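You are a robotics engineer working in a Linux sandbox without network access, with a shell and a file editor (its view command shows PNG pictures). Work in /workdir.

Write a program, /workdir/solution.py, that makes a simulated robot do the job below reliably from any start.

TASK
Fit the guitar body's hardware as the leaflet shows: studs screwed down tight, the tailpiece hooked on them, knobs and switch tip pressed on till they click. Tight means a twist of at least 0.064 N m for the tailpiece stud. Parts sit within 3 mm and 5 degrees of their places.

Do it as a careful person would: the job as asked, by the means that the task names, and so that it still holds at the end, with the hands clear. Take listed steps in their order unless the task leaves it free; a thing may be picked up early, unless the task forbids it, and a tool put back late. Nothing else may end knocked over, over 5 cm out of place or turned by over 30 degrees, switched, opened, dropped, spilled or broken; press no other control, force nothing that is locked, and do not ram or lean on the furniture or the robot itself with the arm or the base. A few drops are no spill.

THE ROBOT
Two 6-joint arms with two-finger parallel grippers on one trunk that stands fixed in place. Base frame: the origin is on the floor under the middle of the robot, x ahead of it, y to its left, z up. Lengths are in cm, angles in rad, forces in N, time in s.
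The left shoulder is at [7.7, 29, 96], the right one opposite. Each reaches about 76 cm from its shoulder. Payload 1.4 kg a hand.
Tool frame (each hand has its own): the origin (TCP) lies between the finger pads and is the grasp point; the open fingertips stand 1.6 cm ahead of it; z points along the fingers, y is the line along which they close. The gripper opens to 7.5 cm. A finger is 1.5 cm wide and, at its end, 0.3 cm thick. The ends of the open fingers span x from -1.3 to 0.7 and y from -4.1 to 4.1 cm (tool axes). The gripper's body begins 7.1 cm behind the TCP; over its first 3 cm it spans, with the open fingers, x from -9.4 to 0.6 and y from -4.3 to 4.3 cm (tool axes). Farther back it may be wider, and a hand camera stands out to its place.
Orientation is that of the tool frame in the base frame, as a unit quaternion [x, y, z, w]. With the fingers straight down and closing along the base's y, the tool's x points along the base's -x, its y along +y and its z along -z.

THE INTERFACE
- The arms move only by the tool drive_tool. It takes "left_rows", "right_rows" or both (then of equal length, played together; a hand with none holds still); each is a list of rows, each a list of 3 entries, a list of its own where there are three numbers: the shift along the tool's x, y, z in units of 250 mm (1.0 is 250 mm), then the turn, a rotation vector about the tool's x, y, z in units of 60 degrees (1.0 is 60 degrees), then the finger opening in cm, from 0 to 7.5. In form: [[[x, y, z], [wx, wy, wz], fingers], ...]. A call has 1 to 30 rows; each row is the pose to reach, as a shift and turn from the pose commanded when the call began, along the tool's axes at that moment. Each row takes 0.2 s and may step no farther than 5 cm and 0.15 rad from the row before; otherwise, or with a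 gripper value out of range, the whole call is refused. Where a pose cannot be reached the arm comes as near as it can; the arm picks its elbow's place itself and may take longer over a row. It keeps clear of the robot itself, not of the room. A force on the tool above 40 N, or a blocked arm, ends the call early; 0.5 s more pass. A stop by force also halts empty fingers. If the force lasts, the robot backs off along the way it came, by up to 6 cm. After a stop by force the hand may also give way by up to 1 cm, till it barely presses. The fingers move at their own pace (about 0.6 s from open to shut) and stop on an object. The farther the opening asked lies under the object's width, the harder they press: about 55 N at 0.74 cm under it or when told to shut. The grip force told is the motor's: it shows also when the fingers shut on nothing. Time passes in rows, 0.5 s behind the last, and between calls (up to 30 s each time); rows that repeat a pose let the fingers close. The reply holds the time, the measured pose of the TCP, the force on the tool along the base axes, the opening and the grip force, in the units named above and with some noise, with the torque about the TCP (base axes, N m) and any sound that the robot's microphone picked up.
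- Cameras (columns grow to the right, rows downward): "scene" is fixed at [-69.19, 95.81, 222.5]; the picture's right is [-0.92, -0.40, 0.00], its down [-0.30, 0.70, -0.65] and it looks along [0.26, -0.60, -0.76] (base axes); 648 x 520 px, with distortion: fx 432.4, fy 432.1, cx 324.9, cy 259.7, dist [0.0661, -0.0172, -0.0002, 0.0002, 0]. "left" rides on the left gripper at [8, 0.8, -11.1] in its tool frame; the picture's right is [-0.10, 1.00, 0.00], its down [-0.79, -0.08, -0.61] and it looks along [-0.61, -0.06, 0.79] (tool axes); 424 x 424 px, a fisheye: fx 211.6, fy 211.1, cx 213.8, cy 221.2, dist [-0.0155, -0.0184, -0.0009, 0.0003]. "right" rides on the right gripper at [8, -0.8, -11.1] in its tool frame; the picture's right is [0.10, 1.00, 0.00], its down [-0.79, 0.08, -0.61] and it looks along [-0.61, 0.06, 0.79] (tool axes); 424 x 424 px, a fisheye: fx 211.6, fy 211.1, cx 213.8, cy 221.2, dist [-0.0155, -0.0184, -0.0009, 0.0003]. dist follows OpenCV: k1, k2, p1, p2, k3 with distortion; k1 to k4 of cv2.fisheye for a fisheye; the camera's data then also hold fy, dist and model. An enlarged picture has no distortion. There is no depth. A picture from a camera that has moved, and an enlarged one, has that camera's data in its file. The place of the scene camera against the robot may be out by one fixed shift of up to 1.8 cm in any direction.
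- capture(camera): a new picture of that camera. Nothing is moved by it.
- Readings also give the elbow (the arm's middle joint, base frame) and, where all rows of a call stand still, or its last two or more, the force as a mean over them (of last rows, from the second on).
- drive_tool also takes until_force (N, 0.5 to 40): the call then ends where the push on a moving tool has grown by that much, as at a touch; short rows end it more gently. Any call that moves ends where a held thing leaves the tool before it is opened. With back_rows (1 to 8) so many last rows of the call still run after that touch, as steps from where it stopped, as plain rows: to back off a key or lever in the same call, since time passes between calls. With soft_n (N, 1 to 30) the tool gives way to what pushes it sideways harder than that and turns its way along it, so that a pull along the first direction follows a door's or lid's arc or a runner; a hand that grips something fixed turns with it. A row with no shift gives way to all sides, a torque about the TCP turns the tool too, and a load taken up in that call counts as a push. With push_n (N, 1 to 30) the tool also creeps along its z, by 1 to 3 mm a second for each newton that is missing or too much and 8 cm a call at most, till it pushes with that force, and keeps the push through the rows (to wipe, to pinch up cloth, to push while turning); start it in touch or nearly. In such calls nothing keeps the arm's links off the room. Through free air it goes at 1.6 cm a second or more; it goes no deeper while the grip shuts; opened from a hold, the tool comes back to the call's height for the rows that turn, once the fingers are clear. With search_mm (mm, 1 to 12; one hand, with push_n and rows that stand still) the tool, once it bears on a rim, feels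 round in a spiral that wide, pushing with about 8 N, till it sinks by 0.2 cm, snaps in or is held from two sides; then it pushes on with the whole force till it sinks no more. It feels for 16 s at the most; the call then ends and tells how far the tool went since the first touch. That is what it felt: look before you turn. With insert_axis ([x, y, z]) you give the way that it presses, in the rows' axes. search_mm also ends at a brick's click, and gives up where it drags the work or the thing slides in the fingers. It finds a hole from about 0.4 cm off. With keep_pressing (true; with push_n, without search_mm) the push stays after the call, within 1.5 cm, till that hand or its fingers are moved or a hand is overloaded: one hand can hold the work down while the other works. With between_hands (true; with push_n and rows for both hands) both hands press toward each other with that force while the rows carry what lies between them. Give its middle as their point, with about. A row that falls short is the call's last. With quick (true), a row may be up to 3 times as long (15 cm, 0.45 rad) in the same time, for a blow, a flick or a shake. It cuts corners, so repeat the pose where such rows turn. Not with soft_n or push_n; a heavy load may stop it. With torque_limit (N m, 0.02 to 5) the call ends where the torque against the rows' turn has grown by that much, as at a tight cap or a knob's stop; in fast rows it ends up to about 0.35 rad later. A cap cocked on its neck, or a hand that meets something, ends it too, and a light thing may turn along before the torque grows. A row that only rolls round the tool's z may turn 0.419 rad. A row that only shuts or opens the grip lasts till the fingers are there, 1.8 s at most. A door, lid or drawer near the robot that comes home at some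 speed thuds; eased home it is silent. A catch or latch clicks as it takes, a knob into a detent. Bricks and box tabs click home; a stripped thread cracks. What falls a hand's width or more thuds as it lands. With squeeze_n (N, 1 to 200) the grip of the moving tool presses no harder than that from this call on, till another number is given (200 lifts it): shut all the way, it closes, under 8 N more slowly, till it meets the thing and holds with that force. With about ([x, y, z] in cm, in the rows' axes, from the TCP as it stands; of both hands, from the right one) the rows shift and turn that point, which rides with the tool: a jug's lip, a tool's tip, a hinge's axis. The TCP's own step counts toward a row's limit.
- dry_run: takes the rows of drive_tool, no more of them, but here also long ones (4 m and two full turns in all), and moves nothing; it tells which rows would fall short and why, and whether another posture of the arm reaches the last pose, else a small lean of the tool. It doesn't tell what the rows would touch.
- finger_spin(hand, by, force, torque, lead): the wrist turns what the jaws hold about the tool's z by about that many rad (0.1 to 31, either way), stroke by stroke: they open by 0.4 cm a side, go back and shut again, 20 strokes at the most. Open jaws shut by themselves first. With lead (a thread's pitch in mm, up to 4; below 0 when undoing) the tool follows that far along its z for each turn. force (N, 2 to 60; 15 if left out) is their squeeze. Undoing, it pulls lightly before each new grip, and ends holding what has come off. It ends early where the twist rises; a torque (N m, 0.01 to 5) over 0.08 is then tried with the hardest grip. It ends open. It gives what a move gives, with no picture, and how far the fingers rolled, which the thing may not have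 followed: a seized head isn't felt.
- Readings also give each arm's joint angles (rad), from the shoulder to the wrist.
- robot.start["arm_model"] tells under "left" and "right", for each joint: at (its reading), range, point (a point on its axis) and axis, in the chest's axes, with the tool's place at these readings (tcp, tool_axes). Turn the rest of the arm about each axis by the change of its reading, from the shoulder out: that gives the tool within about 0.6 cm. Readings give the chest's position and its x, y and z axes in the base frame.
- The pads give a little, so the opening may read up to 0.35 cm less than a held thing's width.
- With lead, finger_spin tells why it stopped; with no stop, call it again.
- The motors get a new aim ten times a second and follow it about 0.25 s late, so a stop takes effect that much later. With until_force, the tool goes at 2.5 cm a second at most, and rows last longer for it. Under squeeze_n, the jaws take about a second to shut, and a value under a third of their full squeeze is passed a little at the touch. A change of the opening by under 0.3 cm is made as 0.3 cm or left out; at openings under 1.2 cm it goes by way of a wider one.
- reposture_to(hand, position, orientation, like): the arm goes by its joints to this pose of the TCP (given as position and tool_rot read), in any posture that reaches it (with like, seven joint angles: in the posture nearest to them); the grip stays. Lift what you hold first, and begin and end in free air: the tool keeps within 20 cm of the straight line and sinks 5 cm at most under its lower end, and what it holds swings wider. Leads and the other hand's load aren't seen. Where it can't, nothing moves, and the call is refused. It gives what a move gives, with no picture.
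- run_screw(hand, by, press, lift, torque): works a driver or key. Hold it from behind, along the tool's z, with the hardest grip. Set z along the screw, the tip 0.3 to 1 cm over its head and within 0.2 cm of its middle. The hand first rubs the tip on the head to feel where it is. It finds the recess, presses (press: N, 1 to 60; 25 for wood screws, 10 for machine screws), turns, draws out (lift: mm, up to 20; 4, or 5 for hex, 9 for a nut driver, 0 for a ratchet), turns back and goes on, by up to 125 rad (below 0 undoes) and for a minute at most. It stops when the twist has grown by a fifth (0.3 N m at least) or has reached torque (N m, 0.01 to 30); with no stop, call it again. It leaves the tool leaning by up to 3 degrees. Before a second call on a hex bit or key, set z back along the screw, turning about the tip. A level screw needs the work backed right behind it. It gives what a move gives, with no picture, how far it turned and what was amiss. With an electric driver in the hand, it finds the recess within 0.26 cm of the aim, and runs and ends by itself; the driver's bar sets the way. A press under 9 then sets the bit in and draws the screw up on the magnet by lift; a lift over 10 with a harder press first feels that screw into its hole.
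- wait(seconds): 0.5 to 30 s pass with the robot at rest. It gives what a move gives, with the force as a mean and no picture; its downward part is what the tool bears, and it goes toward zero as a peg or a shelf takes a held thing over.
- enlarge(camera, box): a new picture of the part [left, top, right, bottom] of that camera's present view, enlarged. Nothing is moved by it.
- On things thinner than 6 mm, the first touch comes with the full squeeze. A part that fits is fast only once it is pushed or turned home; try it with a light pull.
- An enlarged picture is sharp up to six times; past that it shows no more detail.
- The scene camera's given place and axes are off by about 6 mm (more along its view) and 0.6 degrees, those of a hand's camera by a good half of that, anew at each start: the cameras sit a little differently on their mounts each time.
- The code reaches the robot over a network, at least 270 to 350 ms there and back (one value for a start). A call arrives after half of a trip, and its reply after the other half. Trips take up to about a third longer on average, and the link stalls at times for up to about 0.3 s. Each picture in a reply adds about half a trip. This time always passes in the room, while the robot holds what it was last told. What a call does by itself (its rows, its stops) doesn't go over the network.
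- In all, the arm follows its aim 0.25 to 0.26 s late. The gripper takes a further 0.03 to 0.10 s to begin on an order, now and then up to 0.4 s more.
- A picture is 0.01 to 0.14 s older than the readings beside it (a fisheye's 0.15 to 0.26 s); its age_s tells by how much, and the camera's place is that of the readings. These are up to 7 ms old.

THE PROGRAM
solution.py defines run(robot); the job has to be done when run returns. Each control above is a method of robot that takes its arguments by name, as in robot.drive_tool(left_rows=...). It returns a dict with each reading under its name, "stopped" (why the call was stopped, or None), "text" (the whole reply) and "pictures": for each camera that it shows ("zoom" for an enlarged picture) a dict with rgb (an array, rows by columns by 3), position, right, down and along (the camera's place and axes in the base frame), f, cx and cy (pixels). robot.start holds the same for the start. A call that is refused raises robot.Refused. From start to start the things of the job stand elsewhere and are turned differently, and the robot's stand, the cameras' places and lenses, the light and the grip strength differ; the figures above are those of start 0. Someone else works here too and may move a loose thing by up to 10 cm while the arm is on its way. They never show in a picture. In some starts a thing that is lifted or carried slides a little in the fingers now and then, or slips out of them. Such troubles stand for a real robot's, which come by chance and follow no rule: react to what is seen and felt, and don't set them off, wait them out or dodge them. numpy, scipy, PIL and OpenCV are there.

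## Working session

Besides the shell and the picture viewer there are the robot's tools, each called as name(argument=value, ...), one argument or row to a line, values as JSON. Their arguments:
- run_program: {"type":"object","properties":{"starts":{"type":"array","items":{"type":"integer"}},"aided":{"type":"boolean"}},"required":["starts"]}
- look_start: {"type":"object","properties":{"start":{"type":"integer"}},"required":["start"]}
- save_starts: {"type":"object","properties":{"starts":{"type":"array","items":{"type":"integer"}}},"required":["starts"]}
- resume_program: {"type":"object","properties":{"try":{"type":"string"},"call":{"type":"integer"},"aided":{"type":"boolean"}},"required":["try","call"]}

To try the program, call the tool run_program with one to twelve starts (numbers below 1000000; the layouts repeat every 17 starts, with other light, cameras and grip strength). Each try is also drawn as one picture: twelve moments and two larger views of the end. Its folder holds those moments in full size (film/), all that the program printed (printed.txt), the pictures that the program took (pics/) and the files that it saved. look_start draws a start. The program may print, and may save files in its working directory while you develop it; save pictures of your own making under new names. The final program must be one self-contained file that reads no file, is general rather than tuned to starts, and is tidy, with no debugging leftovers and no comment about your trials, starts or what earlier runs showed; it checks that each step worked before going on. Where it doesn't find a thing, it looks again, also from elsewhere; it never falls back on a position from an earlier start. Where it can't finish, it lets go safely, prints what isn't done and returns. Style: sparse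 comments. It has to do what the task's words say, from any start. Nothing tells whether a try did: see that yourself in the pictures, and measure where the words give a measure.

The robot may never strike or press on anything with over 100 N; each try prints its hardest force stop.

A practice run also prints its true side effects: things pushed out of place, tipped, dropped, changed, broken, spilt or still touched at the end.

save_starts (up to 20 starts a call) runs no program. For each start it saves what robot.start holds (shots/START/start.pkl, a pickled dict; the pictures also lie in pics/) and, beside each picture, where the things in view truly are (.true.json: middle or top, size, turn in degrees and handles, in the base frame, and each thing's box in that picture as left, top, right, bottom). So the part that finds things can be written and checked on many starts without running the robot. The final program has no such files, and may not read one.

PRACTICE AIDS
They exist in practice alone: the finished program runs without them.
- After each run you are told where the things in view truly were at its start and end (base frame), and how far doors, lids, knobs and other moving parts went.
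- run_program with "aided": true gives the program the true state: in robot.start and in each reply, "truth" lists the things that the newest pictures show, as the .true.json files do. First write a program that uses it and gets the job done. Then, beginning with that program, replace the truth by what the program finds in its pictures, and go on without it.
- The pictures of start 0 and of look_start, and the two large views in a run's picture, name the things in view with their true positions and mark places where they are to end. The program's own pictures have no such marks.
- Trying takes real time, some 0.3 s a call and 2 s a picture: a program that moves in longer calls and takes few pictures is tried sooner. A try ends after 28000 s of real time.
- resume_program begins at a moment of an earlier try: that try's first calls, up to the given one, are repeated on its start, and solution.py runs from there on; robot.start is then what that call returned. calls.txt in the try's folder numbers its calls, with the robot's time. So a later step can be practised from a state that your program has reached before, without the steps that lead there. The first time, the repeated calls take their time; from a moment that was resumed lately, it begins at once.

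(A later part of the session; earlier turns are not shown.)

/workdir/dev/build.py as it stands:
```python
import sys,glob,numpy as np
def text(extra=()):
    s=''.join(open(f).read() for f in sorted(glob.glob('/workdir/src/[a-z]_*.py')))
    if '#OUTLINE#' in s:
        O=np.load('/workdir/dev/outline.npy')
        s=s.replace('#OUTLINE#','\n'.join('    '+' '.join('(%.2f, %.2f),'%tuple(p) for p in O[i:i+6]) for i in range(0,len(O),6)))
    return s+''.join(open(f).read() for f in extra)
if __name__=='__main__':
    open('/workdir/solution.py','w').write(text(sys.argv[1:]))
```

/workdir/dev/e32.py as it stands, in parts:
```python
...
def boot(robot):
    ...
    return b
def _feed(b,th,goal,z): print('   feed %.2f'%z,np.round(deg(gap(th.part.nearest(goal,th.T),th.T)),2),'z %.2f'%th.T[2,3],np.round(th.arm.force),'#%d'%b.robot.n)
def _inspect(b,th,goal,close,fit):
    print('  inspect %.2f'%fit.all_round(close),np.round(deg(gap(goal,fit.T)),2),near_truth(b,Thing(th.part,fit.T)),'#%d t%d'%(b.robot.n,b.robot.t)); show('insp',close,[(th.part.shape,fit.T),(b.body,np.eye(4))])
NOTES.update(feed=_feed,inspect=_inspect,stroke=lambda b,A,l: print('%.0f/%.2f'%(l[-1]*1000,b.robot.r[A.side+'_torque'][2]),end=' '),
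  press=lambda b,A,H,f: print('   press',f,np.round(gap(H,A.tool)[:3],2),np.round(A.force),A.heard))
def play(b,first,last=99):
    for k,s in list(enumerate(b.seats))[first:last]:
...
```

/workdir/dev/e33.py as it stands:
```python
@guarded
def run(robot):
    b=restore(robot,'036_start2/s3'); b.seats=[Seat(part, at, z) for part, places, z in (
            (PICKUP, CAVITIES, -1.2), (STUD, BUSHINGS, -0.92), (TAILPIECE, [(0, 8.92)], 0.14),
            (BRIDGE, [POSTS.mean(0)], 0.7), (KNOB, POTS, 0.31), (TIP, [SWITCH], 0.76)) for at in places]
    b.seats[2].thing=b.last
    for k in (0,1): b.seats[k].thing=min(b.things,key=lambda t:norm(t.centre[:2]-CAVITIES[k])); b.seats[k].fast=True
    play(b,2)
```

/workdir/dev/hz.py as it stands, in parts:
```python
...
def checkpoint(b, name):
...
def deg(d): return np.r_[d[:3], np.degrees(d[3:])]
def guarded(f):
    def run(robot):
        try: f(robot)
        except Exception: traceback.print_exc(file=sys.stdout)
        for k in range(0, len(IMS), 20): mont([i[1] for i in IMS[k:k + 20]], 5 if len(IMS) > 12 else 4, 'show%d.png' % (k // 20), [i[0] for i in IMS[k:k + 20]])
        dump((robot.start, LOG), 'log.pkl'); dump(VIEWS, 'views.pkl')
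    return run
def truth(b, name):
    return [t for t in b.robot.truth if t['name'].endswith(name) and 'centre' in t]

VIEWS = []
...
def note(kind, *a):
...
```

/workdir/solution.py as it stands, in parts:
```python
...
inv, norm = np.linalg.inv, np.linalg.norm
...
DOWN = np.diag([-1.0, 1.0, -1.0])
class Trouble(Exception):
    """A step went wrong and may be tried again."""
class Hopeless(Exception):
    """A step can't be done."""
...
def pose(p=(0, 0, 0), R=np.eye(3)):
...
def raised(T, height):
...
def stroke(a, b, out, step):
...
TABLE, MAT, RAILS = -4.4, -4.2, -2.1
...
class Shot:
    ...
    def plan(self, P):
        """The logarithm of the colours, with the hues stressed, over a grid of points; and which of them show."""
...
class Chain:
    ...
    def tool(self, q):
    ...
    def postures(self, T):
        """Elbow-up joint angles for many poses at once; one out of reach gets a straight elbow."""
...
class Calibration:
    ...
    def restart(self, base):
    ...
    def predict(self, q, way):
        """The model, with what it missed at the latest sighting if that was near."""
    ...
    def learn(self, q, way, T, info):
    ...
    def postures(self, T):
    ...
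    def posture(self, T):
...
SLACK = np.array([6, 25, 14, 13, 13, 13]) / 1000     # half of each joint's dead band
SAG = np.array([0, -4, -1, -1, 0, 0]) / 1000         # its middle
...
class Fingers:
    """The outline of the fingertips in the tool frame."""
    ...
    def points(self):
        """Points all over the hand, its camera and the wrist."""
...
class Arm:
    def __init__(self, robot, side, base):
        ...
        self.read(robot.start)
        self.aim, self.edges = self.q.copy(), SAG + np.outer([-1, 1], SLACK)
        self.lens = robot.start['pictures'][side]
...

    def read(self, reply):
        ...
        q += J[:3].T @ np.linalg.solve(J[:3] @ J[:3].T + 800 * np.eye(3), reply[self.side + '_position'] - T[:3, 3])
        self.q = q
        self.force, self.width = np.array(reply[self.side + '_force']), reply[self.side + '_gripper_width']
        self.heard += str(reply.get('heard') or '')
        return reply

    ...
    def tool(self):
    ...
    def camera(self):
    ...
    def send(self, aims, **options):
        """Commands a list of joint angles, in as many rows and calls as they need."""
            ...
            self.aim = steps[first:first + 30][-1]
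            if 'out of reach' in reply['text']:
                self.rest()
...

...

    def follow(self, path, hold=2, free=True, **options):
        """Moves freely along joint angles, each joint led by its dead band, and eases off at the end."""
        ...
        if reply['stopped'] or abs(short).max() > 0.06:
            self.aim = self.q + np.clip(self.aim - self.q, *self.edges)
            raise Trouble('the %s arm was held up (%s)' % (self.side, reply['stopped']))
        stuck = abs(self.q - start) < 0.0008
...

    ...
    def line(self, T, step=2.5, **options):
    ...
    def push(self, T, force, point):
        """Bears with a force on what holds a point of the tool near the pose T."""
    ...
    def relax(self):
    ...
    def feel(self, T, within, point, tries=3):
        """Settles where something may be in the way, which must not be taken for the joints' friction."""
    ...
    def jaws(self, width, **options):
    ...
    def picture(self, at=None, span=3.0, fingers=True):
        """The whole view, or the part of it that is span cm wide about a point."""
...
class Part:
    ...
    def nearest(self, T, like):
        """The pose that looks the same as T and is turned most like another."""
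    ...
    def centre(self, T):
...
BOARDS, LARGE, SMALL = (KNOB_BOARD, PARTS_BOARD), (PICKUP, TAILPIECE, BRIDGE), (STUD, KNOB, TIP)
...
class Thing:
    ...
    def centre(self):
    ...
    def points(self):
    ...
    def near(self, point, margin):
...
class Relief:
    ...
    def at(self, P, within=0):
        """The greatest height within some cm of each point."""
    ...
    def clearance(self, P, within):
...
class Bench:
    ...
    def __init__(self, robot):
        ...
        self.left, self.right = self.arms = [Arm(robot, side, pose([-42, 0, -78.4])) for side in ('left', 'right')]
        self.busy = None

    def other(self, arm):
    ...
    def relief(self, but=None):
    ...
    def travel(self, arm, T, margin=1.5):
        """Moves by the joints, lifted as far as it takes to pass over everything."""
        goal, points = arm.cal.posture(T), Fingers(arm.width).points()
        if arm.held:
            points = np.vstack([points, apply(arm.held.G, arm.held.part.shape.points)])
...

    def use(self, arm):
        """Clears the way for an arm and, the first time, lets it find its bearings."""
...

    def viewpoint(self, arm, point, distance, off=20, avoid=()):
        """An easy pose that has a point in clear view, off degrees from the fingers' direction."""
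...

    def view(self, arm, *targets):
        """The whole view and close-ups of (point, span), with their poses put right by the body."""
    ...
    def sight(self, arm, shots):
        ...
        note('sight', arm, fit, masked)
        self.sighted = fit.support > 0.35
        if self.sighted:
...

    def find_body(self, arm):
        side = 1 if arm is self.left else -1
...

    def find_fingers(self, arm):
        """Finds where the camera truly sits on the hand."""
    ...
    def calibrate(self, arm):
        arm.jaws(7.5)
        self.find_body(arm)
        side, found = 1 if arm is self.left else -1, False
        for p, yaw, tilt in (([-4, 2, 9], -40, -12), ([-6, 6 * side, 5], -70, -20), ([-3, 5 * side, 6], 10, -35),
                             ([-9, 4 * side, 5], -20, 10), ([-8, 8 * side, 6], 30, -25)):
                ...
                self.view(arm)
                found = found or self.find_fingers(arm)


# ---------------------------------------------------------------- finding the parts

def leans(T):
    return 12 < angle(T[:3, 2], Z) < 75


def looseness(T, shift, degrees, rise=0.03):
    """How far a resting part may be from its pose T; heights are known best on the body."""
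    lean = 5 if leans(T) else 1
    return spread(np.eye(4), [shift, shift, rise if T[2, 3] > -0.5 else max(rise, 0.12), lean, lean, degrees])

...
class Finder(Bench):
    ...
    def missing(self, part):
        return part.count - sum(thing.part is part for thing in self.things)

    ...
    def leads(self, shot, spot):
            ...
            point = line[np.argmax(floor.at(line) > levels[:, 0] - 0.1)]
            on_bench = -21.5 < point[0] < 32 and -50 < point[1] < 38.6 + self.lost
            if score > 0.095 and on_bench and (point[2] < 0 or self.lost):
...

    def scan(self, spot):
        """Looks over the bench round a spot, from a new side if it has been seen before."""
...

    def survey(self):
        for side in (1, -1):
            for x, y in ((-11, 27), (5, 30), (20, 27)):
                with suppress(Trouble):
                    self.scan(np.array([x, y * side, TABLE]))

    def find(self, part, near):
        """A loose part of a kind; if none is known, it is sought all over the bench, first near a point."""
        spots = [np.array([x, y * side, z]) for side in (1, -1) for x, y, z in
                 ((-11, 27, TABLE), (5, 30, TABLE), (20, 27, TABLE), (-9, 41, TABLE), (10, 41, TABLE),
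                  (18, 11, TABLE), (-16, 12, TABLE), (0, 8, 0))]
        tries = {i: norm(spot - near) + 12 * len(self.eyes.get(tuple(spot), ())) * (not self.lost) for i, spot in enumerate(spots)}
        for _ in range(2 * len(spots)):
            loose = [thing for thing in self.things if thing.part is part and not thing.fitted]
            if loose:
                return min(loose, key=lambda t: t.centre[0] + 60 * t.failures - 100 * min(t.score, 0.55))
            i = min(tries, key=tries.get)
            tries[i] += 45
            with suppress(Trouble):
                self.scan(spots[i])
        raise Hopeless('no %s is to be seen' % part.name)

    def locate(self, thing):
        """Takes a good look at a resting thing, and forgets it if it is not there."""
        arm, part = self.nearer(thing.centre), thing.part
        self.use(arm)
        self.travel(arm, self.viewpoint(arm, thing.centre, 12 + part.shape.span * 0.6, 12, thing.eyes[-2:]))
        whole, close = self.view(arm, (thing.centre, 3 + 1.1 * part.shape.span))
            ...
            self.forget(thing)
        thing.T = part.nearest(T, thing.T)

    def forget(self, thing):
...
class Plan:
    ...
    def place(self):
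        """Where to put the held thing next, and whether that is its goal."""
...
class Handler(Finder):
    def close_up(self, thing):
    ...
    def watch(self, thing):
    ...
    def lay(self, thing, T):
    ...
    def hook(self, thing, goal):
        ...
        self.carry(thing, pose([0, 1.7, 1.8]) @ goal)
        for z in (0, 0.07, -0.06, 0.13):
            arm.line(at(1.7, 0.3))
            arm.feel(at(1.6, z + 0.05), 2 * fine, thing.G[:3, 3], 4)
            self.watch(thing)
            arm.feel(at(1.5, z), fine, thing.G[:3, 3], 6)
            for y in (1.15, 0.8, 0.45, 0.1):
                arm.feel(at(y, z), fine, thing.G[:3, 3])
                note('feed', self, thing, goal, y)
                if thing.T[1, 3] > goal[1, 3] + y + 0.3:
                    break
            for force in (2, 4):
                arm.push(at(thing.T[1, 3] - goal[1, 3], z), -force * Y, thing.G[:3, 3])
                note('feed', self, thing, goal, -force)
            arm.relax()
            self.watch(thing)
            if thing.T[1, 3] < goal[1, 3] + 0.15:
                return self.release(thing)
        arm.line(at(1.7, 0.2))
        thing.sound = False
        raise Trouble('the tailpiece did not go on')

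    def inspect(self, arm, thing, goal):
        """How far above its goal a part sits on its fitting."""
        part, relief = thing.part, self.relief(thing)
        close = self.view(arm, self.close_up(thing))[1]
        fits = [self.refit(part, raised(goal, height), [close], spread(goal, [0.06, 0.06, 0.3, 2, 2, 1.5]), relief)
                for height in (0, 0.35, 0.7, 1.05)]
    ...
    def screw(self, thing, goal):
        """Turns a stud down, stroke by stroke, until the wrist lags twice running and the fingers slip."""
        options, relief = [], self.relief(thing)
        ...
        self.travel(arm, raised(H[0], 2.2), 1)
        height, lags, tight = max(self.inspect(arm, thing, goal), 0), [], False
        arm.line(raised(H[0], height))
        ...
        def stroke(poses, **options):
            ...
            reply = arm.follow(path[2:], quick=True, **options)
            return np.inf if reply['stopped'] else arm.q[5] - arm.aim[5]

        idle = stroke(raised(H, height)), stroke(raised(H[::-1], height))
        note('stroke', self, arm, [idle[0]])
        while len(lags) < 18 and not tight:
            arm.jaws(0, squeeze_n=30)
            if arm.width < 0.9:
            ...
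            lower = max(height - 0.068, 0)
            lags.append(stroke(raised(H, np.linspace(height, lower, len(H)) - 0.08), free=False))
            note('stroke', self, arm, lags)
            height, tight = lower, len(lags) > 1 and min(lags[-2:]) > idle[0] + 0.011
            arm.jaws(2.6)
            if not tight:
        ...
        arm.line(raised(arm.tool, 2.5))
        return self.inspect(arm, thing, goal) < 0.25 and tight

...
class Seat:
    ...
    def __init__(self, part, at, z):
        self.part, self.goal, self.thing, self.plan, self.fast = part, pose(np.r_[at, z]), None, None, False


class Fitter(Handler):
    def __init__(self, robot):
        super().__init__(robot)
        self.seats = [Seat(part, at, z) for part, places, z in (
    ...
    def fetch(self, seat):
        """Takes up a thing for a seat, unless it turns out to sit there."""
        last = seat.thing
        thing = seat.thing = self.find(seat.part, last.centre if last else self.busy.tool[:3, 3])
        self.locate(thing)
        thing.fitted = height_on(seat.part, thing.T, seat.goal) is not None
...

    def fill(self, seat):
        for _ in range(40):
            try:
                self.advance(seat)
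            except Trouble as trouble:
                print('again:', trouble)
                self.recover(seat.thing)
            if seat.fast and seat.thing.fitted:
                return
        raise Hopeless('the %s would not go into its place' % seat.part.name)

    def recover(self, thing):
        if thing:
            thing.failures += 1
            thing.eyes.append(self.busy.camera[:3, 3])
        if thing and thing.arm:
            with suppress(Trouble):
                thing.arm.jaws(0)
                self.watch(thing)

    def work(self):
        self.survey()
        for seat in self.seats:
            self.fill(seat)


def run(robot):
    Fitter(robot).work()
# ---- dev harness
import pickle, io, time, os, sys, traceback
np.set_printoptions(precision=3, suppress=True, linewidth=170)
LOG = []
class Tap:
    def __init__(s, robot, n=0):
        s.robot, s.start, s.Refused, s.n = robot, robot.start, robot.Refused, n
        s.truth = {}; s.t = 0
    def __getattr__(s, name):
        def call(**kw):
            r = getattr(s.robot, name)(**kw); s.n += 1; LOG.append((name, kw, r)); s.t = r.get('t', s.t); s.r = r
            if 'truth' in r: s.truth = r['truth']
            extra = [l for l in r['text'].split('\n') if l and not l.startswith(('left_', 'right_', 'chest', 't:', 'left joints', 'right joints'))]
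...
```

```bash
cd /workdir && cat > dev/ed.py <<'EOF'
import glob
def sub(f,a,b):
    f=glob.glob('/workdir/src/%s_*.py'%f)[0]
    s=open(f).read(); assert s.count(a)==1,(f,s.count(a),a); open(f,'w').write(s.replace(a,b))
def between(f,a,b,new):
    f=glob.glob('/workdir/src/%s_*.py'%f)[0]
    s=open(f).read(); assert s.count(a)==1,(f,s.count(a),a); i=s.index(a); j=s.index(b,i) if b else len(s); open(f,'w').write(s[:i]+new+s[j:])
EOF
cd dev && python3 - <<'EOF'
from ed import *
between('f',"            if 'out of reach' in reply['text']:","    def follow(",'''            if reply['stopped'] or 'out of reach' in reply['text']:
                self.aim, self.adrift = self.q.copy(), True
                if not reply['stopped']:
                    raise Trouble('the %s arm fell short' % self.side)
                break
        return reply

    def anchor(self):
        """Commands the aim outright, since after a stop the commanded pose is known only roughly."""
        T = self.chain.tool(self.aim)
        with suppress(self.robot.Refused):
            self.read(self.robot.reposture_to(hand=self.side, position=list(T[:3, 3]), like=list(np.insert(self.aim, 2, 0)),
                                              orientation=list(Rotation.from_matrix(T[:3, :3]).as_quat())))
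            self.adrift = False

''')
sub('f',"self.aim, self.edges = self.q.copy(), SAG + np.outer([-1, 1], SLACK)","self.aim, self.edges, self.adrift = self.q.copy(), SAG + np.outer([-1, 1], SLACK), False")
sub('f',"""        self.force, self.width = np.array(reply[self.side + '_force']), reply[self.side + '_gripper_width']
""","""        self.width, self.twist = reply[self.side + '_gripper_width'], reply[self.side + '_torque'][2]
""")
sub('f',"""        self.q = q
""","""        self.q = q
""")
sub('f',"            self.aim = self.q + np.clip(self.aim - self.q, *self.edges)\n","            self.send([self.q + np.clip(self.aim - self.q, *self.edges)])\n            self.adrift = True\n")
sub('j',"        goal, points = arm.cal.posture(T), Fingers(arm.width).points()\n","        if arm.adrift:\n            arm.anchor()\n        goal, points = arm.cal.posture(T), Fingers(arm.width).points()\n")
sub('j',"        self.busy = None\n","        self.busy, self.blind = self.left, 0\n")
between('j','    def use(self, arm):','    def viewpoint','''    def park(self, arm):
        q = arm.chain.postures(pose([25, 50 if arm is self.left else -50, 98], DOWN))
        if abs(q - arm.q).max() > 0.1:
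            self.travel(arm, arm.cal.predict(q, 0)[0], 4)

    def use(self, arm):
        """Clears the way for an arm and, the first time, lets it find its bearings."""
        self.busy = arm
        self.park(self.other(arm))
        if not arm.cal.sightings:
            self.calibrate(arm)

''')
between('j',"        self.sighted = fit.support > 0.35","    def find_body",'''        if fit.support < 0.35:
            self.blind += len(fit.hits) > 100
            return False
        arm.cal.learn(arm.q, arm.way, inv(fit.T) @ tool, fit.info)
        self.blind = 0
        for shot in shots:
            shot.T = arm.camera
        return True

''')
sub('j',"""        arm.jaws(7.5)
        self.find_body(arm)
        side, found = 1 if arm is self.left else -1, False
""","""        if not arm.held:
            arm.jaws(7.5)
        self.find_body(arm)
        side, found = 1 if arm is self.left else -1, bool(arm.held)
""")
sub('j',"""                found = found or self.find_fingers(arm)
""","""                found = found or self.find_fingers(arm)

    def reorient(self, arm):
        \"\"\"Finds the body anew after it has been shifted; what lies beside it has stayed behind.\"\"\"
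        self.travel(arm, raised(arm.tool, 5))
        q, before = arm.q, arm.tool
        for each in self.arms:
            each.cal.restart(each.cal.base)
        self.calibrate(arm)
        for thing in self.things:
            if not thing.arm and thing.centre[2] < -1:
                thing.T = arm.cal.predict(q, 0)[0] @ inv(before) @ thing.T
""")
sub('k',"on_bench = -21.5 < point[0] < 32 and -50 < point[1] < 38.6 + self.lost","on_bench = -21.5 < point[0] < (32 if abs(point[1]) > 23 else 23) and -50 < point[1] < 38.6 + self.lost")
between('k',"    def survey(self):","    def locate(",'''    def survey(self):
        """Looks over both sides of the bench, and farther round as long as parts are missing."""
        for spot in SPOTS[:6]:
            with suppress(Trouble):
                self.scan(spot)
        unseen = list(range(6, len(SPOTS) - 2))
        while unseen and any(map(self.missing, LARGE + SMALL)):
            fellows = [t.centre for t in self.things if t.part.count > 1 and self.missing(t.part)] or [self.busy.tool[:3, 3]]
            i = min(unseen, key=lambda i: norm(SPOTS[i] - fellows, axis=1).min() + 30 * (SPOTS[i, 1] * fellows[0][1] < 0))
            unseen.remove(i)
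            with suppress(Trouble):
                self.scan(SPOTS[i])

    def find(self, part, near):
        """A loose part of a kind; if none is known, it is sought all over the bench, first near a point."""
        order = norm(SPOTS - near, axis=1)
        for _ in range(2 * len(SPOTS)):
            loose = [thing for thing in self.things if thing.part is part and not thing.fitted]
            if loose:
                return min(loose, key=lambda t: t.centre[0] + 60 * t.failures - 100 * min(t.score, 0.55) - 100 * t.near(near, 1))
            spot = SPOTS[order.argmin()]
            order[order.argmin()] += 45
            with suppress(Trouble):
                self.scan(spot)
        raise Hopeless('no %s is to be seen' % part.name)

''')
sub('k',"def leans(T):",'''SPOTS = np.array([(x, y * side, z) for spots, z in ((((-11, 27), (5, 30), (20, 27)), TABLE),
                                                   (((-9, 41), (10, 41), (18, 11), (-16, 12)), TABLE), (((0, 8),), 0))
                  for side in (1, -1) for x, y in spots])


def leans(T):''')
sub('k',"        return part.count - sum(thing.part is part for thing in self.things)","        return max(part.count - sum(thing.part is part and thing.score > 0.5 for thing in self.things), 0)")
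sub('k',"        thing.T = part.nearest(T, thing.T)\n","        thing.T, thing.score = part.nearest(T, thing.T), max(score, thing.score)\n")
sub('m',"""            return np.inf if reply['stopped'] else arm.q[5] - arm.aim[5]

        idle = stroke(raised(H, height)), stroke(raised(H[::-1], height))
        note('stroke', self, arm, [idle[0]])
        while len(lags) < 18 and not tight:
""","""            note('stroke', self, arm, [arm.q[5] - arm.aim[5]])
            return np.inf if reply['stopped'] else 10 * (arm.q[5] - arm.aim[5]) + arm.twist

        while len(twists) < 18 and not tight:
""")
sub('m',"height, lags, tight = max(self.inspect(arm, thing, goal), 0), [], False","height, twists, tight = max(self.inspect(arm, thing, goal), 0), [], False")
sub('m',"""            lags.append(stroke(raised(H, np.linspace(height, lower, len(H)) - 0.08), free=False))
            note('stroke', self, arm, lags)
            height, tight = lower, len(lags) > 1 and min(lags[-2:]) > idle[0] + 0.011
""","""            twists.append(stroke(raised(H, np.linspace(height, lower, len(H)) - 0.08), free=False))
            height, tight = lower, len(twists) > 1 and min(twists[-2:]) > 0.57
""")
sub('m',"            note('stroke', self, arm, [arm.q[5] - arm.aim[5]])\n","            note('stroke', self, arm, options)\n")
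sub('m',"until the wrist lags twice running and the fingers slip.","until the wrist's lag and torque show twice that the fingers slip.")
sub('m',"< 0.25 and tight","< 0.22 and tight")
between('m',"        for z in (0, 0.07, -0.06, 0.13):","    def inspect(",'''        for z in (0, 0.07, -0.06, 0.13):
            arm.line(at(1.7, 0.3))
            arm.feel(at(1.6, z + 0.05), 2 * fine, thing.G[:3, 3], 4)
            self.watch(thing)
            arm.feel(at(1.5, z), fine, thing.G[:3, 3], 6)
            with suppress(Trouble):
                for y in (1.15, 0.8, 0.45, 0.1):
                    arm.feel(at(y, z), fine, thing.G[:3, 3])
                    note('feed', self, thing, goal, y)
                    if thing.T[1, 3] > goal[1, 3] + y + 0.3:
                        break
            for force in (2, 4):
                arm.push(at(thing.T[1, 3] - goal[1, 3], z), -force * Y, thing.G[:3, 3])
                note('feed', self, thing, goal, -force)
            arm.relax()
            self.watch(thing)
            if thing.T[1, 3] < goal[1, 3] + 0.15:
                return self.release(thing)
            arm.line(at(1.7, z), 0.6)
        thing.sound = False
        raise Trouble('the tailpiece did not go on')

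''')
between('n',"        last = seat.thing\n","        self.locate(thing)",'''        last = thing = seat.thing
        if not (last in self.things and last.near(seat.goal[:3, 3], 2)):
            thing = seat.thing = self.find(seat.part, last.centre if last else self.busy.tool[:3, 3])
''')
between('n',"    def fill(self, seat):",None,'''    def fill(self, seat):
        for _ in range(40):
            if seat.done:
                return
            try:
                if self.blind > 1:
                    self.reorient(self.busy)
                self.advance(seat)
            except (Trouble, self.robot.Refused) as trouble:
                print('Trying again:', trouble)
                self.recover(seat.thing)
        raise Hopeless('the %s would not go into its place' % seat.part.name)

    def recover(self, thing):
        if thing:
            thing.failures += 1
            thing.eyes.append(self.busy.camera[:3, 3])
        if thing and thing.arm:
            with suppress(Trouble):
                thing.arm.jaws(0)
                self.watch(thing)

    def review(self):
        """Looks whether everything is still in its place."""
        for side in (0, 1):
            seats = [seat for seat in self.seats if (seat.goal[1, 3] > 1) == side]
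            arm, middle = self.busy, np.mean([seat.goal[:3, 3] for seat in seats], 0)
            with suppress(Trouble):
                self.travel(arm, self.viewpoint(arm, middle, 24, 5))
                self.view(arm)
            for seat in seats:
                with suppress(Trouble):
                    self.inspect(arm, seat.thing, seat.goal, arm.picture(*self.close_up(seat.thing)))

    def work(self):
        self.survey()
        for seat in self.seats:
            self.fill(seat)
        self.review()
        for seat in self.seats:
            self.fill(seat)

    def leave(self):
        """Puts down whatever is still held and takes both hands away."""
        for seat in self.seats:
            thing = seat.thing
            if thing and thing.arm:
                thing.sound = False
                with suppress(Trouble, self.robot.Refused):
                    self.lay(thing, seat.plan.place()[0])
            if thing and thing.arm:
                with suppress(Trouble, self.robot.Refused):
                    drop = self.relief().clearance(thing.points, 0).min()
                    thing.arm.line(raised(thing.arm.tool, -max(drop - 0.2, 0)))
                    self.release(thing)
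        for arm in self.arms:
            for _ in range(2):
                with suppress(Trouble, self.robot.Refused):
                    self.park(arm)


def run(robot):
    fitter = Fitter(robot)
    try:
        fitter.work()
    except Hopeless as reason:
        print('Giving up:', reason)
    fitter.leave()
    undone = [seat.part.name for seat in fitter.seats if not seat.done]
    print('Not fitted: ' + ', '.join(undone) if undone else 'All the hardware is fitted.')
''')
sub('n',"pose(np.r_[at, z]), None, None, False\n","""pose(np.r_[at, z]), None, None, False

    @property
    def done(self):
        return self.fast and self.thing.fitted
""")
sub('m','''    def inspect(self, arm, thing, goal):''','''    def inspect(self, arm, thing, goal, close=None):''')
sub('m',"""        close = self.view(arm, self.close_up(thing))[1]
        fits""","""        close = close or self.view(arm, self.close_up(thing))[1]
        fits""")
s=open('e32.py').read()
s=s.replace("np.round(th.arm.force)","np.round(b.robot.r[th.arm.side+'_force'])").replace("np.round(A.force)","np.round(b.robot.r[A.side+'_force'])")
s=s.replace("stroke=lambda b,A,l: print('%.0f/%.2f'%(l[-1]*1000,b.robot.r[A.side+'_torque'][2]),end=' ')","stroke=lambda b,A,o: o and print('%.0f/%.2f'%((A.q[5]-A.aim[5])*1000,A.twist),end=' ')")
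s=s[:s.index('def play(')]+'''def play(b,first=0):
    try:
        if first==0 and not b.things:
            b.survey(); print('survey',[(t.part.name,round(float(t.score),2)) for t in b.things]); checkpoint(b,'s0')
        for k,s in list(enumerate(b.seats))[first:]:
            print('== seat',k,s.part.name,'real %d'%(time.time()-T0)); b.fill(s); checkpoint(b,'s%d'%(k+1))
        print('== review'); b.review()
        for s in b.seats: b.fill(s)
    except Hopeless as e: print('HOPELESS',e)
    b.leave(); print('undone',[s.part.name for s in b.seats if not s.done],'real %d'%(time.time()-T0))
T0=time.time()
'''
open('e32.py','w').write(s)
open('e33.py','w').write('''@guarded
def run(robot):
    play(boot(robot))
''')
s=open('hz.py').read()
s=s.replace('''def guarded(f):
    def run(robot):
        try: f(robot)
        except Exception: traceback.print_exc(file=sys.stdout)
''','''def guarded(f):
    def run(robot):
        out=sys.stdout; sys.stdout=open('log.txt','w',buffering=1)
        try: f(robot)
        except Exception: traceback.print_exc(file=sys.stdout)
        sys.stdout=out; L=open('log.txt').read().split('\\n')
        print('\\n'.join(l[:110] for l in L if l.startswith(('Trying','HOPE','undone','Trace')) or 'Error' in l or ('#' in l[:5] and 'heard: snap' not in l and 'left the' not in l))[-900:])
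''')
open('hz.py','w').write(s)
EOF
cd .. && python3 dev/build.py dev/hz.py dev/e32.py dev/e33.py && python3 -c "exec(open('solution.py').read()); print(SPOTS)"
```

```text
[[-11.   27.   -4.4]
 [  5.   30.   -4.4]
 [ 20.   27.   -4.4]
 [-11.  -27.   -4.4]
 [  5.  -30.   -4.4]
 [ 20.  -27.   -4.4]
 [ -9.   41.   -4.4]
 [ 10.   41.   -4.4]
 [ 18.   11.   -4.4]
 [-16.   12.   -4.4]
 [ -9.  -41.   -4.4]
 [ 10.  -41.   -4.4]
 [ 18.  -11.   -4.4]
 [-16.  -12.   -4.4]
 [  0.    8.    0. ]
 [  0.   -8.    0. ]]
```

run_program(
  starts=[0],
  aided=true,
)

```text
start 0: the program ran to its end; ended at 900 s after 511 calls; force stops 0; side effects: none; picture: runs/038_start0/film.png
truly, at the start (base frame, cm): soapbar pickup middle [58.9, -27.5, 75.1], turned -95.0 degrees; soapbar pickup middle [61.4, -33.4, 75.1], turned 89.0 degrees; tailpiece middle [58.6, 30.5, 77.0], turned -89.0 degrees; bridge middle [58.6, 35.8, 76.9], turned -89.0 degrees; tailpiece stud middle [34.5, 29.4, 74.6], turned 113.0 degrees; control knob middle [45.4, -26.2, 75.8], turned 41.0 degrees; control knob middle [39.5, -32.6, 75.8], turned -110.0 degrees; guitar body middle [49.5, 3.0, 77.3], turned -90.0 degrees; bass ukulele neck middle [39.0, -64.5, 75.4], turned -90.0 degrees; knob board middle [39.4, -26.4, 74.8], turned -99.0 degrees; parts board middle [52.1, 33.2, 75.1], turned -89.0 degrees
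truly, at the end (base frame, cm): soapbar pickup middle [49.6, -6.2, 78.3], turned -90.0 degrees; soapbar pickup middle [49.6, 2.6, 78.3], turned 90.0 degrees; tailpiece middle [58.6, 30.5, 77.0], turned -89.0 degrees; bridge middle [58.6, 35.8, 76.9], turned -89.0 degrees; tailpiece stud middle [53.7, 11.8, 78.6], turned 152.0 degrees; tailpiece stud middle [48.0, 25.5, 74.7], turned 2.0 degrees; control knob middle [45.4, -26.2, 75.8], turned 41.0 degrees; control knob middle [74.2, -24.2, 74.8], turned -144.0 degrees; control knob middle [39.5, -32.6, 75.8], turned -110.0 degrees; purple power lead middle [38.7, 57.5, 74.3]; bass ukulele neck middle [39.0, -64.5, 75.4], turned -90.0 degrees; purple power plug middle [48.5, 53.5, 74.6], turned -90.0 degrees; purple power plug middle [48.5, 61.5, 74.6], turned -90.0 degrees; knob board middle [39.4, -26.4, 74.8], turned -99.0 degrees; orange patch plug middle [48.6, 68.5, 74.7], turned -90.0 degrees; parts board middle [52.1, 33.2, 75.1], turned -89.0 degrees
own
Trying again: there is no way to put the stud down
Trying again: there is no way to put the stud down
Trying again: there is no way to put the stud down
Trying again: there is no way to put the stud down
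Trying again: there is no way to put the stud down
Trying again: there is no way to put the stud down
Trying again: there is no way to put the stud down
Trying again: there is no way to put the stud down
Trying again: there is no way to put the stud down
Trying again: there is no way to put the stud down
Trying again: there is no way to put the stud down
Trying again: there is no way to put the stud down
Trying again: there is no way to put the stud down
Trying again: there is no way to put the stud down
Trying again: there is no way to put the stud down
HOPELESS the stud would not go into its place
undone ['stud', 'tailpiece', 'bridge', 'knob', 'knob', 'knob', 'switch tip'] real 662
```

run_program(
  starts=[1],
  aided=true,
)

```text
start 1: the program ran to its end; ended at 2478 s after 1326 calls; force stops 0; side effects: none; picture: runs/039_start1/film.png
truly, at the start (base frame, cm): soapbar pickup middle [63.1, -24.6, 75.1], turned 21.0 degrees; soapbar pickup middle [50.7, -27.2, 75.1], turned 137.0 degrees; tailpiece middle [41.5, 24.1, 77.0], turned -90.0 degrees; bridge middle [41.5, 29.5, 76.9], turned -90.0 degrees; tailpiece stud middle [26.8, 34.4, 74.6], turned -17.0 degrees; tailpiece stud middle [54.8, 18.3, 74.6], turned 78.0 degrees; control knob middle [20.1, -29.7, 75.8], turned -39.0 degrees; control knob middle [30.0, -36.2, 75.4], turned 64.0 degrees; control knob middle [41.1, -28.6, 74.8], turned -173.0 degrees; switch tip middle [40.4, -22.8, 74.4], turned 96.0 degrees; knob board middle [23.4, -29.4, 74.8], turned -89.0 degrees; guitar body middle [34.5, -2.0, 77.3], turned -90.0 degrees; parts board middle [35.0, 27.0, 75.1], turned -90.0 degrees; leaflet middle [69.3, 4.1, 87.3], turned -94.0 degrees
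truly, at the end (base frame, cm): soapbar pickup middle [34.6, -2.4, 78.3], turned 90.0 degrees; soapbar pickup middle [34.5, -11.2, 78.3], turned 90.0 degrees; tailpiece middle [34.5, 6.9, 79.1], turned -90.0 degrees; bridge middle [34.5, 2.2, 79.7], turned -90.0 degrees; tailpiece stud middle [30.4, 6.8, 78.6], turned -131.0 degrees; tailpiece stud middle [38.6, 6.8, 78.6], turned 64.0 degrees; control knob middle [25.3, 0.2, 79.5], turned -36.0 degrees; control knob middle [23.3, 5.4, 79.5], turned -135.0 degrees; control knob middle [24.9, 10.8, 79.5], turned -171.0 degrees; switch tip middle [23.7, -18.8, 75.1], turned -111.0 degrees; purple power lead middle [23.7, 52.5, 74.3]; purple power plug middle [33.5, 48.5, 74.6], turned -90.0 degrees; purple power plug middle [33.5, 56.5, 74.6], turned -90.0 degrees; orange patch plug middle [33.6, 63.5, 74.7], turned -90.0 degrees; bass ukulele neck middle [24.0, -69.5, 75.4], turned -90.0 degrees; knob board middle [23.4, -29.4, 74.8], turned -89.0 degrees
 do
Trying again: the switch tip is gone
Trying again: no hold of the switch tip will do
Trying again: the switch tip is gone
Trying again: no hold of the switch tip will do
Trying again: no hold of the switch tip will do
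Trying again: the switch tip is gone
Trying again: no hold of the switch tip will do
Trying again: the switch tip is gone
Trying again: no hold of the switch tip will do
Trying again: the switch tip is gone
Trying again: no hold of the switch tip will do
Trying again: the switch tip is gone
Trying again: no hold of the switch tip will do
Trying again: the switch tip is gone
Trying again: no hold of the switch tip will do
Trying again: the switch tip is gone
Trying again: no hold of the switch tip will do
Trying again: the switch tip is gone
Trying again: no hold of the switch tip will do
HOPELESS the switch tip would not go into its place
undone ['switch tip'] real 1899
```

```bash
cd /workdir; ls -ld --time-style=full-iso runs/03[89]*/s0.ck runs/03[89]*/log.pkl
```

```text
-rw-r--r-- 1 agent agent 108932320 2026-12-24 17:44:38.531116362 +0000 runs/038_start0/log.pkl
-rw-r--r-- 1 agent agent   6207085 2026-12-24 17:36:09.739097767 +0000 runs/038_start0/s0.ck
-rw-r--r-- 1 agent agent 267936515 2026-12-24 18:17:16.067187909 +0000 runs/039_start1/log.pkl
-rw-r--r-- 1 agent agent   6202251 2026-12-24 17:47:00.299121544 +0000 runs/039_start1/s0.ck
```

```bash
cd /workdir; df -h . | tail -1; du -sh runs; cat > dev/v.sh <<'EOF'
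#!/bin/bash
# v.sh run from-pattern lines
f=$(ls -d /workdir/runs/$1_*)/log.txt
awk -v p="$2" 'f||$0~p{f=1;print}' $f | sed 's/  */ /g; s/\[ /[/g; s/ \]/]/g; s/true-est/te/; s/0\.\([0-9]\)/.\1/g' | uniq | head -${3:-60} | cut -c1-${4:-140}
EOF
chmod +x dev/v.sh; dev/v.sh 038 . 105
```

```text
/dev/vda        252G  8.6G   73G  11% /
5.6G	runs
 sight l .73 n=413 [-1.1 2.44 .18 -3.3 -4.72 -7.65]
 sight l .74 n=510 [-.69 -.64 .07 -1.24 .63 -.02]
 fingers l .78 [-.29 .05 .39 -.03 .27 -.07]
 sight l .74 n=426 [-.03 -.09 .25 -.84 .1 .08]
 lead stud .66 [-15.1 26.5 -3.8]
 lead stud .86 [-2.2 21.3 -3.8]
 lead tailpiece .47 [9.5 27.5 -1.4]
 lead bridge .57 [9.1 32.8 -1.5]
 lead stud .31 [11.4 33.7 -2.2]
 lead switch tip .32 [11.5 31.2 -2.4]
 sight r .69 n=410 [.8 .69 .39 1.05 -.18 1.05]
 sight r .69 n=331 [-.58 .72 .06 .46 1.36 .33]
 fingers r .80 [.35 -.62 .33 .37 .26 -.05]
 sight r .90 n=54 [-.07 -.28 .07 -.11 .02 .35]
 lead knob .74 [-4.1 -29.3 -2.6]
 lead knob .75 [-1.1 -35.8 -2.5]
 lead switch tip .86 [-9. -29.7 -3.]
 lead pickup .65 [9.5 -3.7 -3.2]
 lead pickup .74 [12. -36.6 -3.3]
 sight r .67 n=269 [-.03 -.2 .31 -.4 -.4 .12]
 lead knob .71 [24.8 -27.2 -3.6]
 lead stud .41 [1.8 -16.3 -3.8]
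 sight l .77 n=228 [.12 .23 .01 .19 .04 .26]
survey [('parts board', .84), ('stud', .66), ('stud', .86), ('tailpiece', .47), ('bridge', .57), ('knob board', .72), ('knob', .74), ('knob'
checkpoint s0 call 83 t 194.5
== seat 0 pickup real 155
 locate pickup .81 [9.46 -3.54 -3.23] ax h174 t.6 te [-.06 -.01 -.07] y-95 t0 #87
 pick r .8 y-5 t-21 r0 o5.3 s
 hover .74 [-.05 .01 .08 .12 .47 .25]
 down [.05 -.06 .13 .09 .47 .18]
 regard .63 w3.46 [-.04 -.03 -.06 .32 -.08 .21] te [0. -.14 -.16] y-95 t1 #100
 regard .75 w3.46 [.06 0. .07 -.01 -1.37 -.23] te [.17 -.04 -.13] y-89 t2 #103
 regard .67 w3.46 [-.01 0. .01 -.12 -.15 .01] te [.19 -0. -.2] y-90 t0 #109
 feed -.10 [.15 .04 1.19 .22 -.56 .12] z .14 [-0. 0. 2.] #115
 feed -3.00 [.09 .18 1.21 .34 -.54 .28] z .16 [-1. -1. -0.] #117
 feed -6.00 [.03 .26 1.19 .37 -.5 .27] z .14 [-2. -1. 0.] #119
 sight r .67 n=330 [-.15 .22 .04 .1 .04 .16]
 regard .64 w3.46 [-.01 0. .01 -.05 -.64 -.04] te [.23 -.06 -.11] y-90 t2 #121
 regard .67 w3.46 [-.03 -0. 0. -.05 -.64 .04] te [.21 -.02 -.19] y-90 t1 #129
 feed -.10 [.15 -.02 1.16 -.44 -.7 .11] z .11 [-8. -5. 1.] #140
 feed -3.00 [.2 -.01 1.24 -.32 -.74 .2] z .19 [-3. -1. -0.] #142
 feed -6.00 [.14 0. 1.19 -.39 -.64 .24] z .14 [-2. -1. 0.] #144
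 regard .67 w3.46 [-.02 0. .01 -.08 -.71 -.03] te [.14 .03 -.22] y-90 t2 #146
 regard .79 w3.46 [-0. -0. .01 .07 -.03 -.01] te [.21 -.01 -.18] y-90 t1 #154
 feed -.10 [-.11 -.08 .85 -.7 .42 -.07] z -.20 [6. 4. -2.] #164
 feed -.34 [-.11 -.03 .66 -.74 .44 -.01] z -.39 [-4. -1. -0.] #167
 feed -.58 [-.11 -.02 .51 -.76 .5 .01] z -.54 [-4. -2. -0.] #170
 feed -.81 [-.12 -.09 .1 -.71 .45 -.06] z -.95 [1. 1. 1.] #173
 feed -1.05 [-.11 -.09 .05 -.7 .42 -.08] z -1.00 [-0. 0. 2.] #176
 feed -3.00 [-.21 .1 .09 -.49 .28 .1] z -.96 [-2. -2. 1.] #178
 regard .80 w3.46 [-.01 .01 0. -.19 -.14 .05] te [.21 -.02 -.13] y-90 t0 #180
 inspect .80 [-.04 -.01 .18 -.16 -.12 .07] te [.15 -.03 -.19] y-90 t0 #184 t355
checkpoint s1 call 184 t 355.7
== seat 1 pickup real 268
 locate pickup .73 [12.08 -36.25 -3.3] ax h-1 t1.2 te [-.18 -.2 -0.] y89 t0 #187
 pick r 2.2 y-1 t-29 r0 o5.3 s
 hover .67 [-.05 -.09 .12 -.82 .43 .41]
 down [.15 .02 -.01 .22 -0. -.07]
 regard .54 w3.46 [-.04 -0. -.05 -.41 -.05 .35] te [-.12 -.03 -.14] y89 t1 #202
 regard .52 w3.46 [-.01 -0. -.01 .13 -.15 -.29] te [.15 -.08 -.03] y91 t1 #205
 regard .50 w3.46 [.01 .01 -.01 -.13 .53 -.05] te [.15 -.06 -.08] y90 t1 #210
 feed -.10 [0. -.04 1.04 -.24 .3 .02] z -.01 [-3. -2. 0.] #221
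 feed -.34 [-.06 -.06 .61 -.04 .32 .01] z -.44 [-7. -7. -1.] #224
 feed -.58 [.05 -.03 .4 -.22 .29 -.05] z -.65 [-9. -8. -2.] #227
 feed -.81 [.01 .02 .16 -.22 .44 .03] z -.89 [0. 0. -3.] #230
 feed -1.05 [0. .05 .07 -.24 .48 .05] z -.98 [-2. -2. 1.] #233
 feed -3.00 [-.09 .1 .04 -.26 .49 .16] z -1.01 [-4. -4. -0.] #235
 regard .68 w3.46 [-.01 0. 0. -.09 -.73 .08] te [.07 -.08 -.04] y90 t0 #237
 inspect .75 [-.03 .02 .12 -.23 -.5 .11] te [.04 -.08 -.13] y90 t0 #241 t447
checkpoint s2 call 241 t 447.9
== seat 2 stud real 329
 locate stud .80 [-14.96 26.37 -3.75] ax h-66 t9.7 te [-.04 -.02 -.05] y113 t90 #245
 pick l 5.2 y-66 t-36 r0 o3.1 s
 hover .72 [.07 .16 -.04 -.5 -.21 -.71]
 down [-.02 -.04 -0. -.3 .06 -.38]
 regard .62 w1.18 [-.01 .03 -.02 .53 -.34 .7] te [-.12 -.19 .03] y95 t90 #257
 regard .69 w1.18 [0. -0. -0. .09 .27 .12] te [.02 -.04 -.04] y-8 t90 #260
 locate stud .81 [-.68 7.49 .64] ax h-120 t9.4 te [-.02 -.04 .06] y149 t90 #269
 pick l 1.8 y59 t-48 r0 o3.1 s
 hover .76 [.04 .03 .05 -.36 .21 .16]
 down [-.03 0. -.08 -.1 -.18 -.79]
 regard .84 w1.18 [.04 .01 .02 -.31 .29 -.28] te [0. -.13 -.15] y149 t90 #284
 regard .72 w1.18 [.08 -.02 .06 .28 2.51 .24] te [.04 -.02 -.02] y150 t1 #287
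 regard .80 w1.18 [0. -0. 0. .17 .21 .14] te [-.04 -0. -.02] y150 t4 #294
 feed .02 [-.01 -.02 .16 .39 -.05 0.] z -.02 [-5. 0. 1.] #301
 feed -.08 [-.01 -.02 .16 .39 -.05 0.] z -.02 [-5. 0. 1.] #301
 feed -.18 [-.01 -0. -.06 .36 -.43 -0.] z -.24 [-5. 1. 0.] #303
 feed -3.00 [.15 .11 0. .36 -.61 -0.] z -.18 [5. 1. 0.] #305
 regard .65 w1.18 [.05 .01 .04 -.18 2.83 -.13] te [.01 -.05 -.05] y153 t0 #307
 inspect .77 [-.03 .06 .85 .89 .36 -.01] te [.01 -.12 -.14] y153 t0 #311 t578
 inspect .83 [-0. -.01 .81 .21 -.13 0.] te [-.01 -.07 -.1] y153 t0 #315 t584
15/.10 15/.08 13/.02 15/.07 16/.05 18/.06 13/.07 15/.07 15/.06 16/.08 20/.08 #363 stopped in row 14 (left hand): the held thing left the too
0/-.07 #367 stopped in row 12 (left hand): the held thing left the tool; the commanded pose is now the measured one
0/.00 inspect .68 [-.01 -.05 .03 -1.71 .56 -0.] te [.08 -.07 -.02] y152 t0 #372 t738
checkpoint s3 call 372 t 738.8
== seat 3 stud real 511
 locate stud .87 [-2.12 21.27 -3.79] ax h-34 t9.8 te [.02 -.12 -.01] y54 t90 #376
 pick l 9.0 y85 t-11 r0 o4.3 
 hover .29 [.17 .23 .08 -.05 -.08 .87]
 down [.01 -.04 0. -.04 -.16 .06]
 regard .24 w1.18 [.17 -.06 .17 -.27 6.95 -.97] te [-.02 .87 -.03] y4 t89 #389
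 regard .56 w1.18 [-.59 .28 -.19 3.54 2.66 -7.64] te [.16 .19 -.46] y4 t89 #389
Trying again: there is no way to put the stud down
 regard .39 w1.18 [.03 .03 .04 .03 .79 -.7] te [.12 .26 -.36] y4 t89 #392
 regard .74 w1.18 [.14 .02 -.04 .15 2.09 -.43] te [.13 .38 -.44] y4 t89 #392
```

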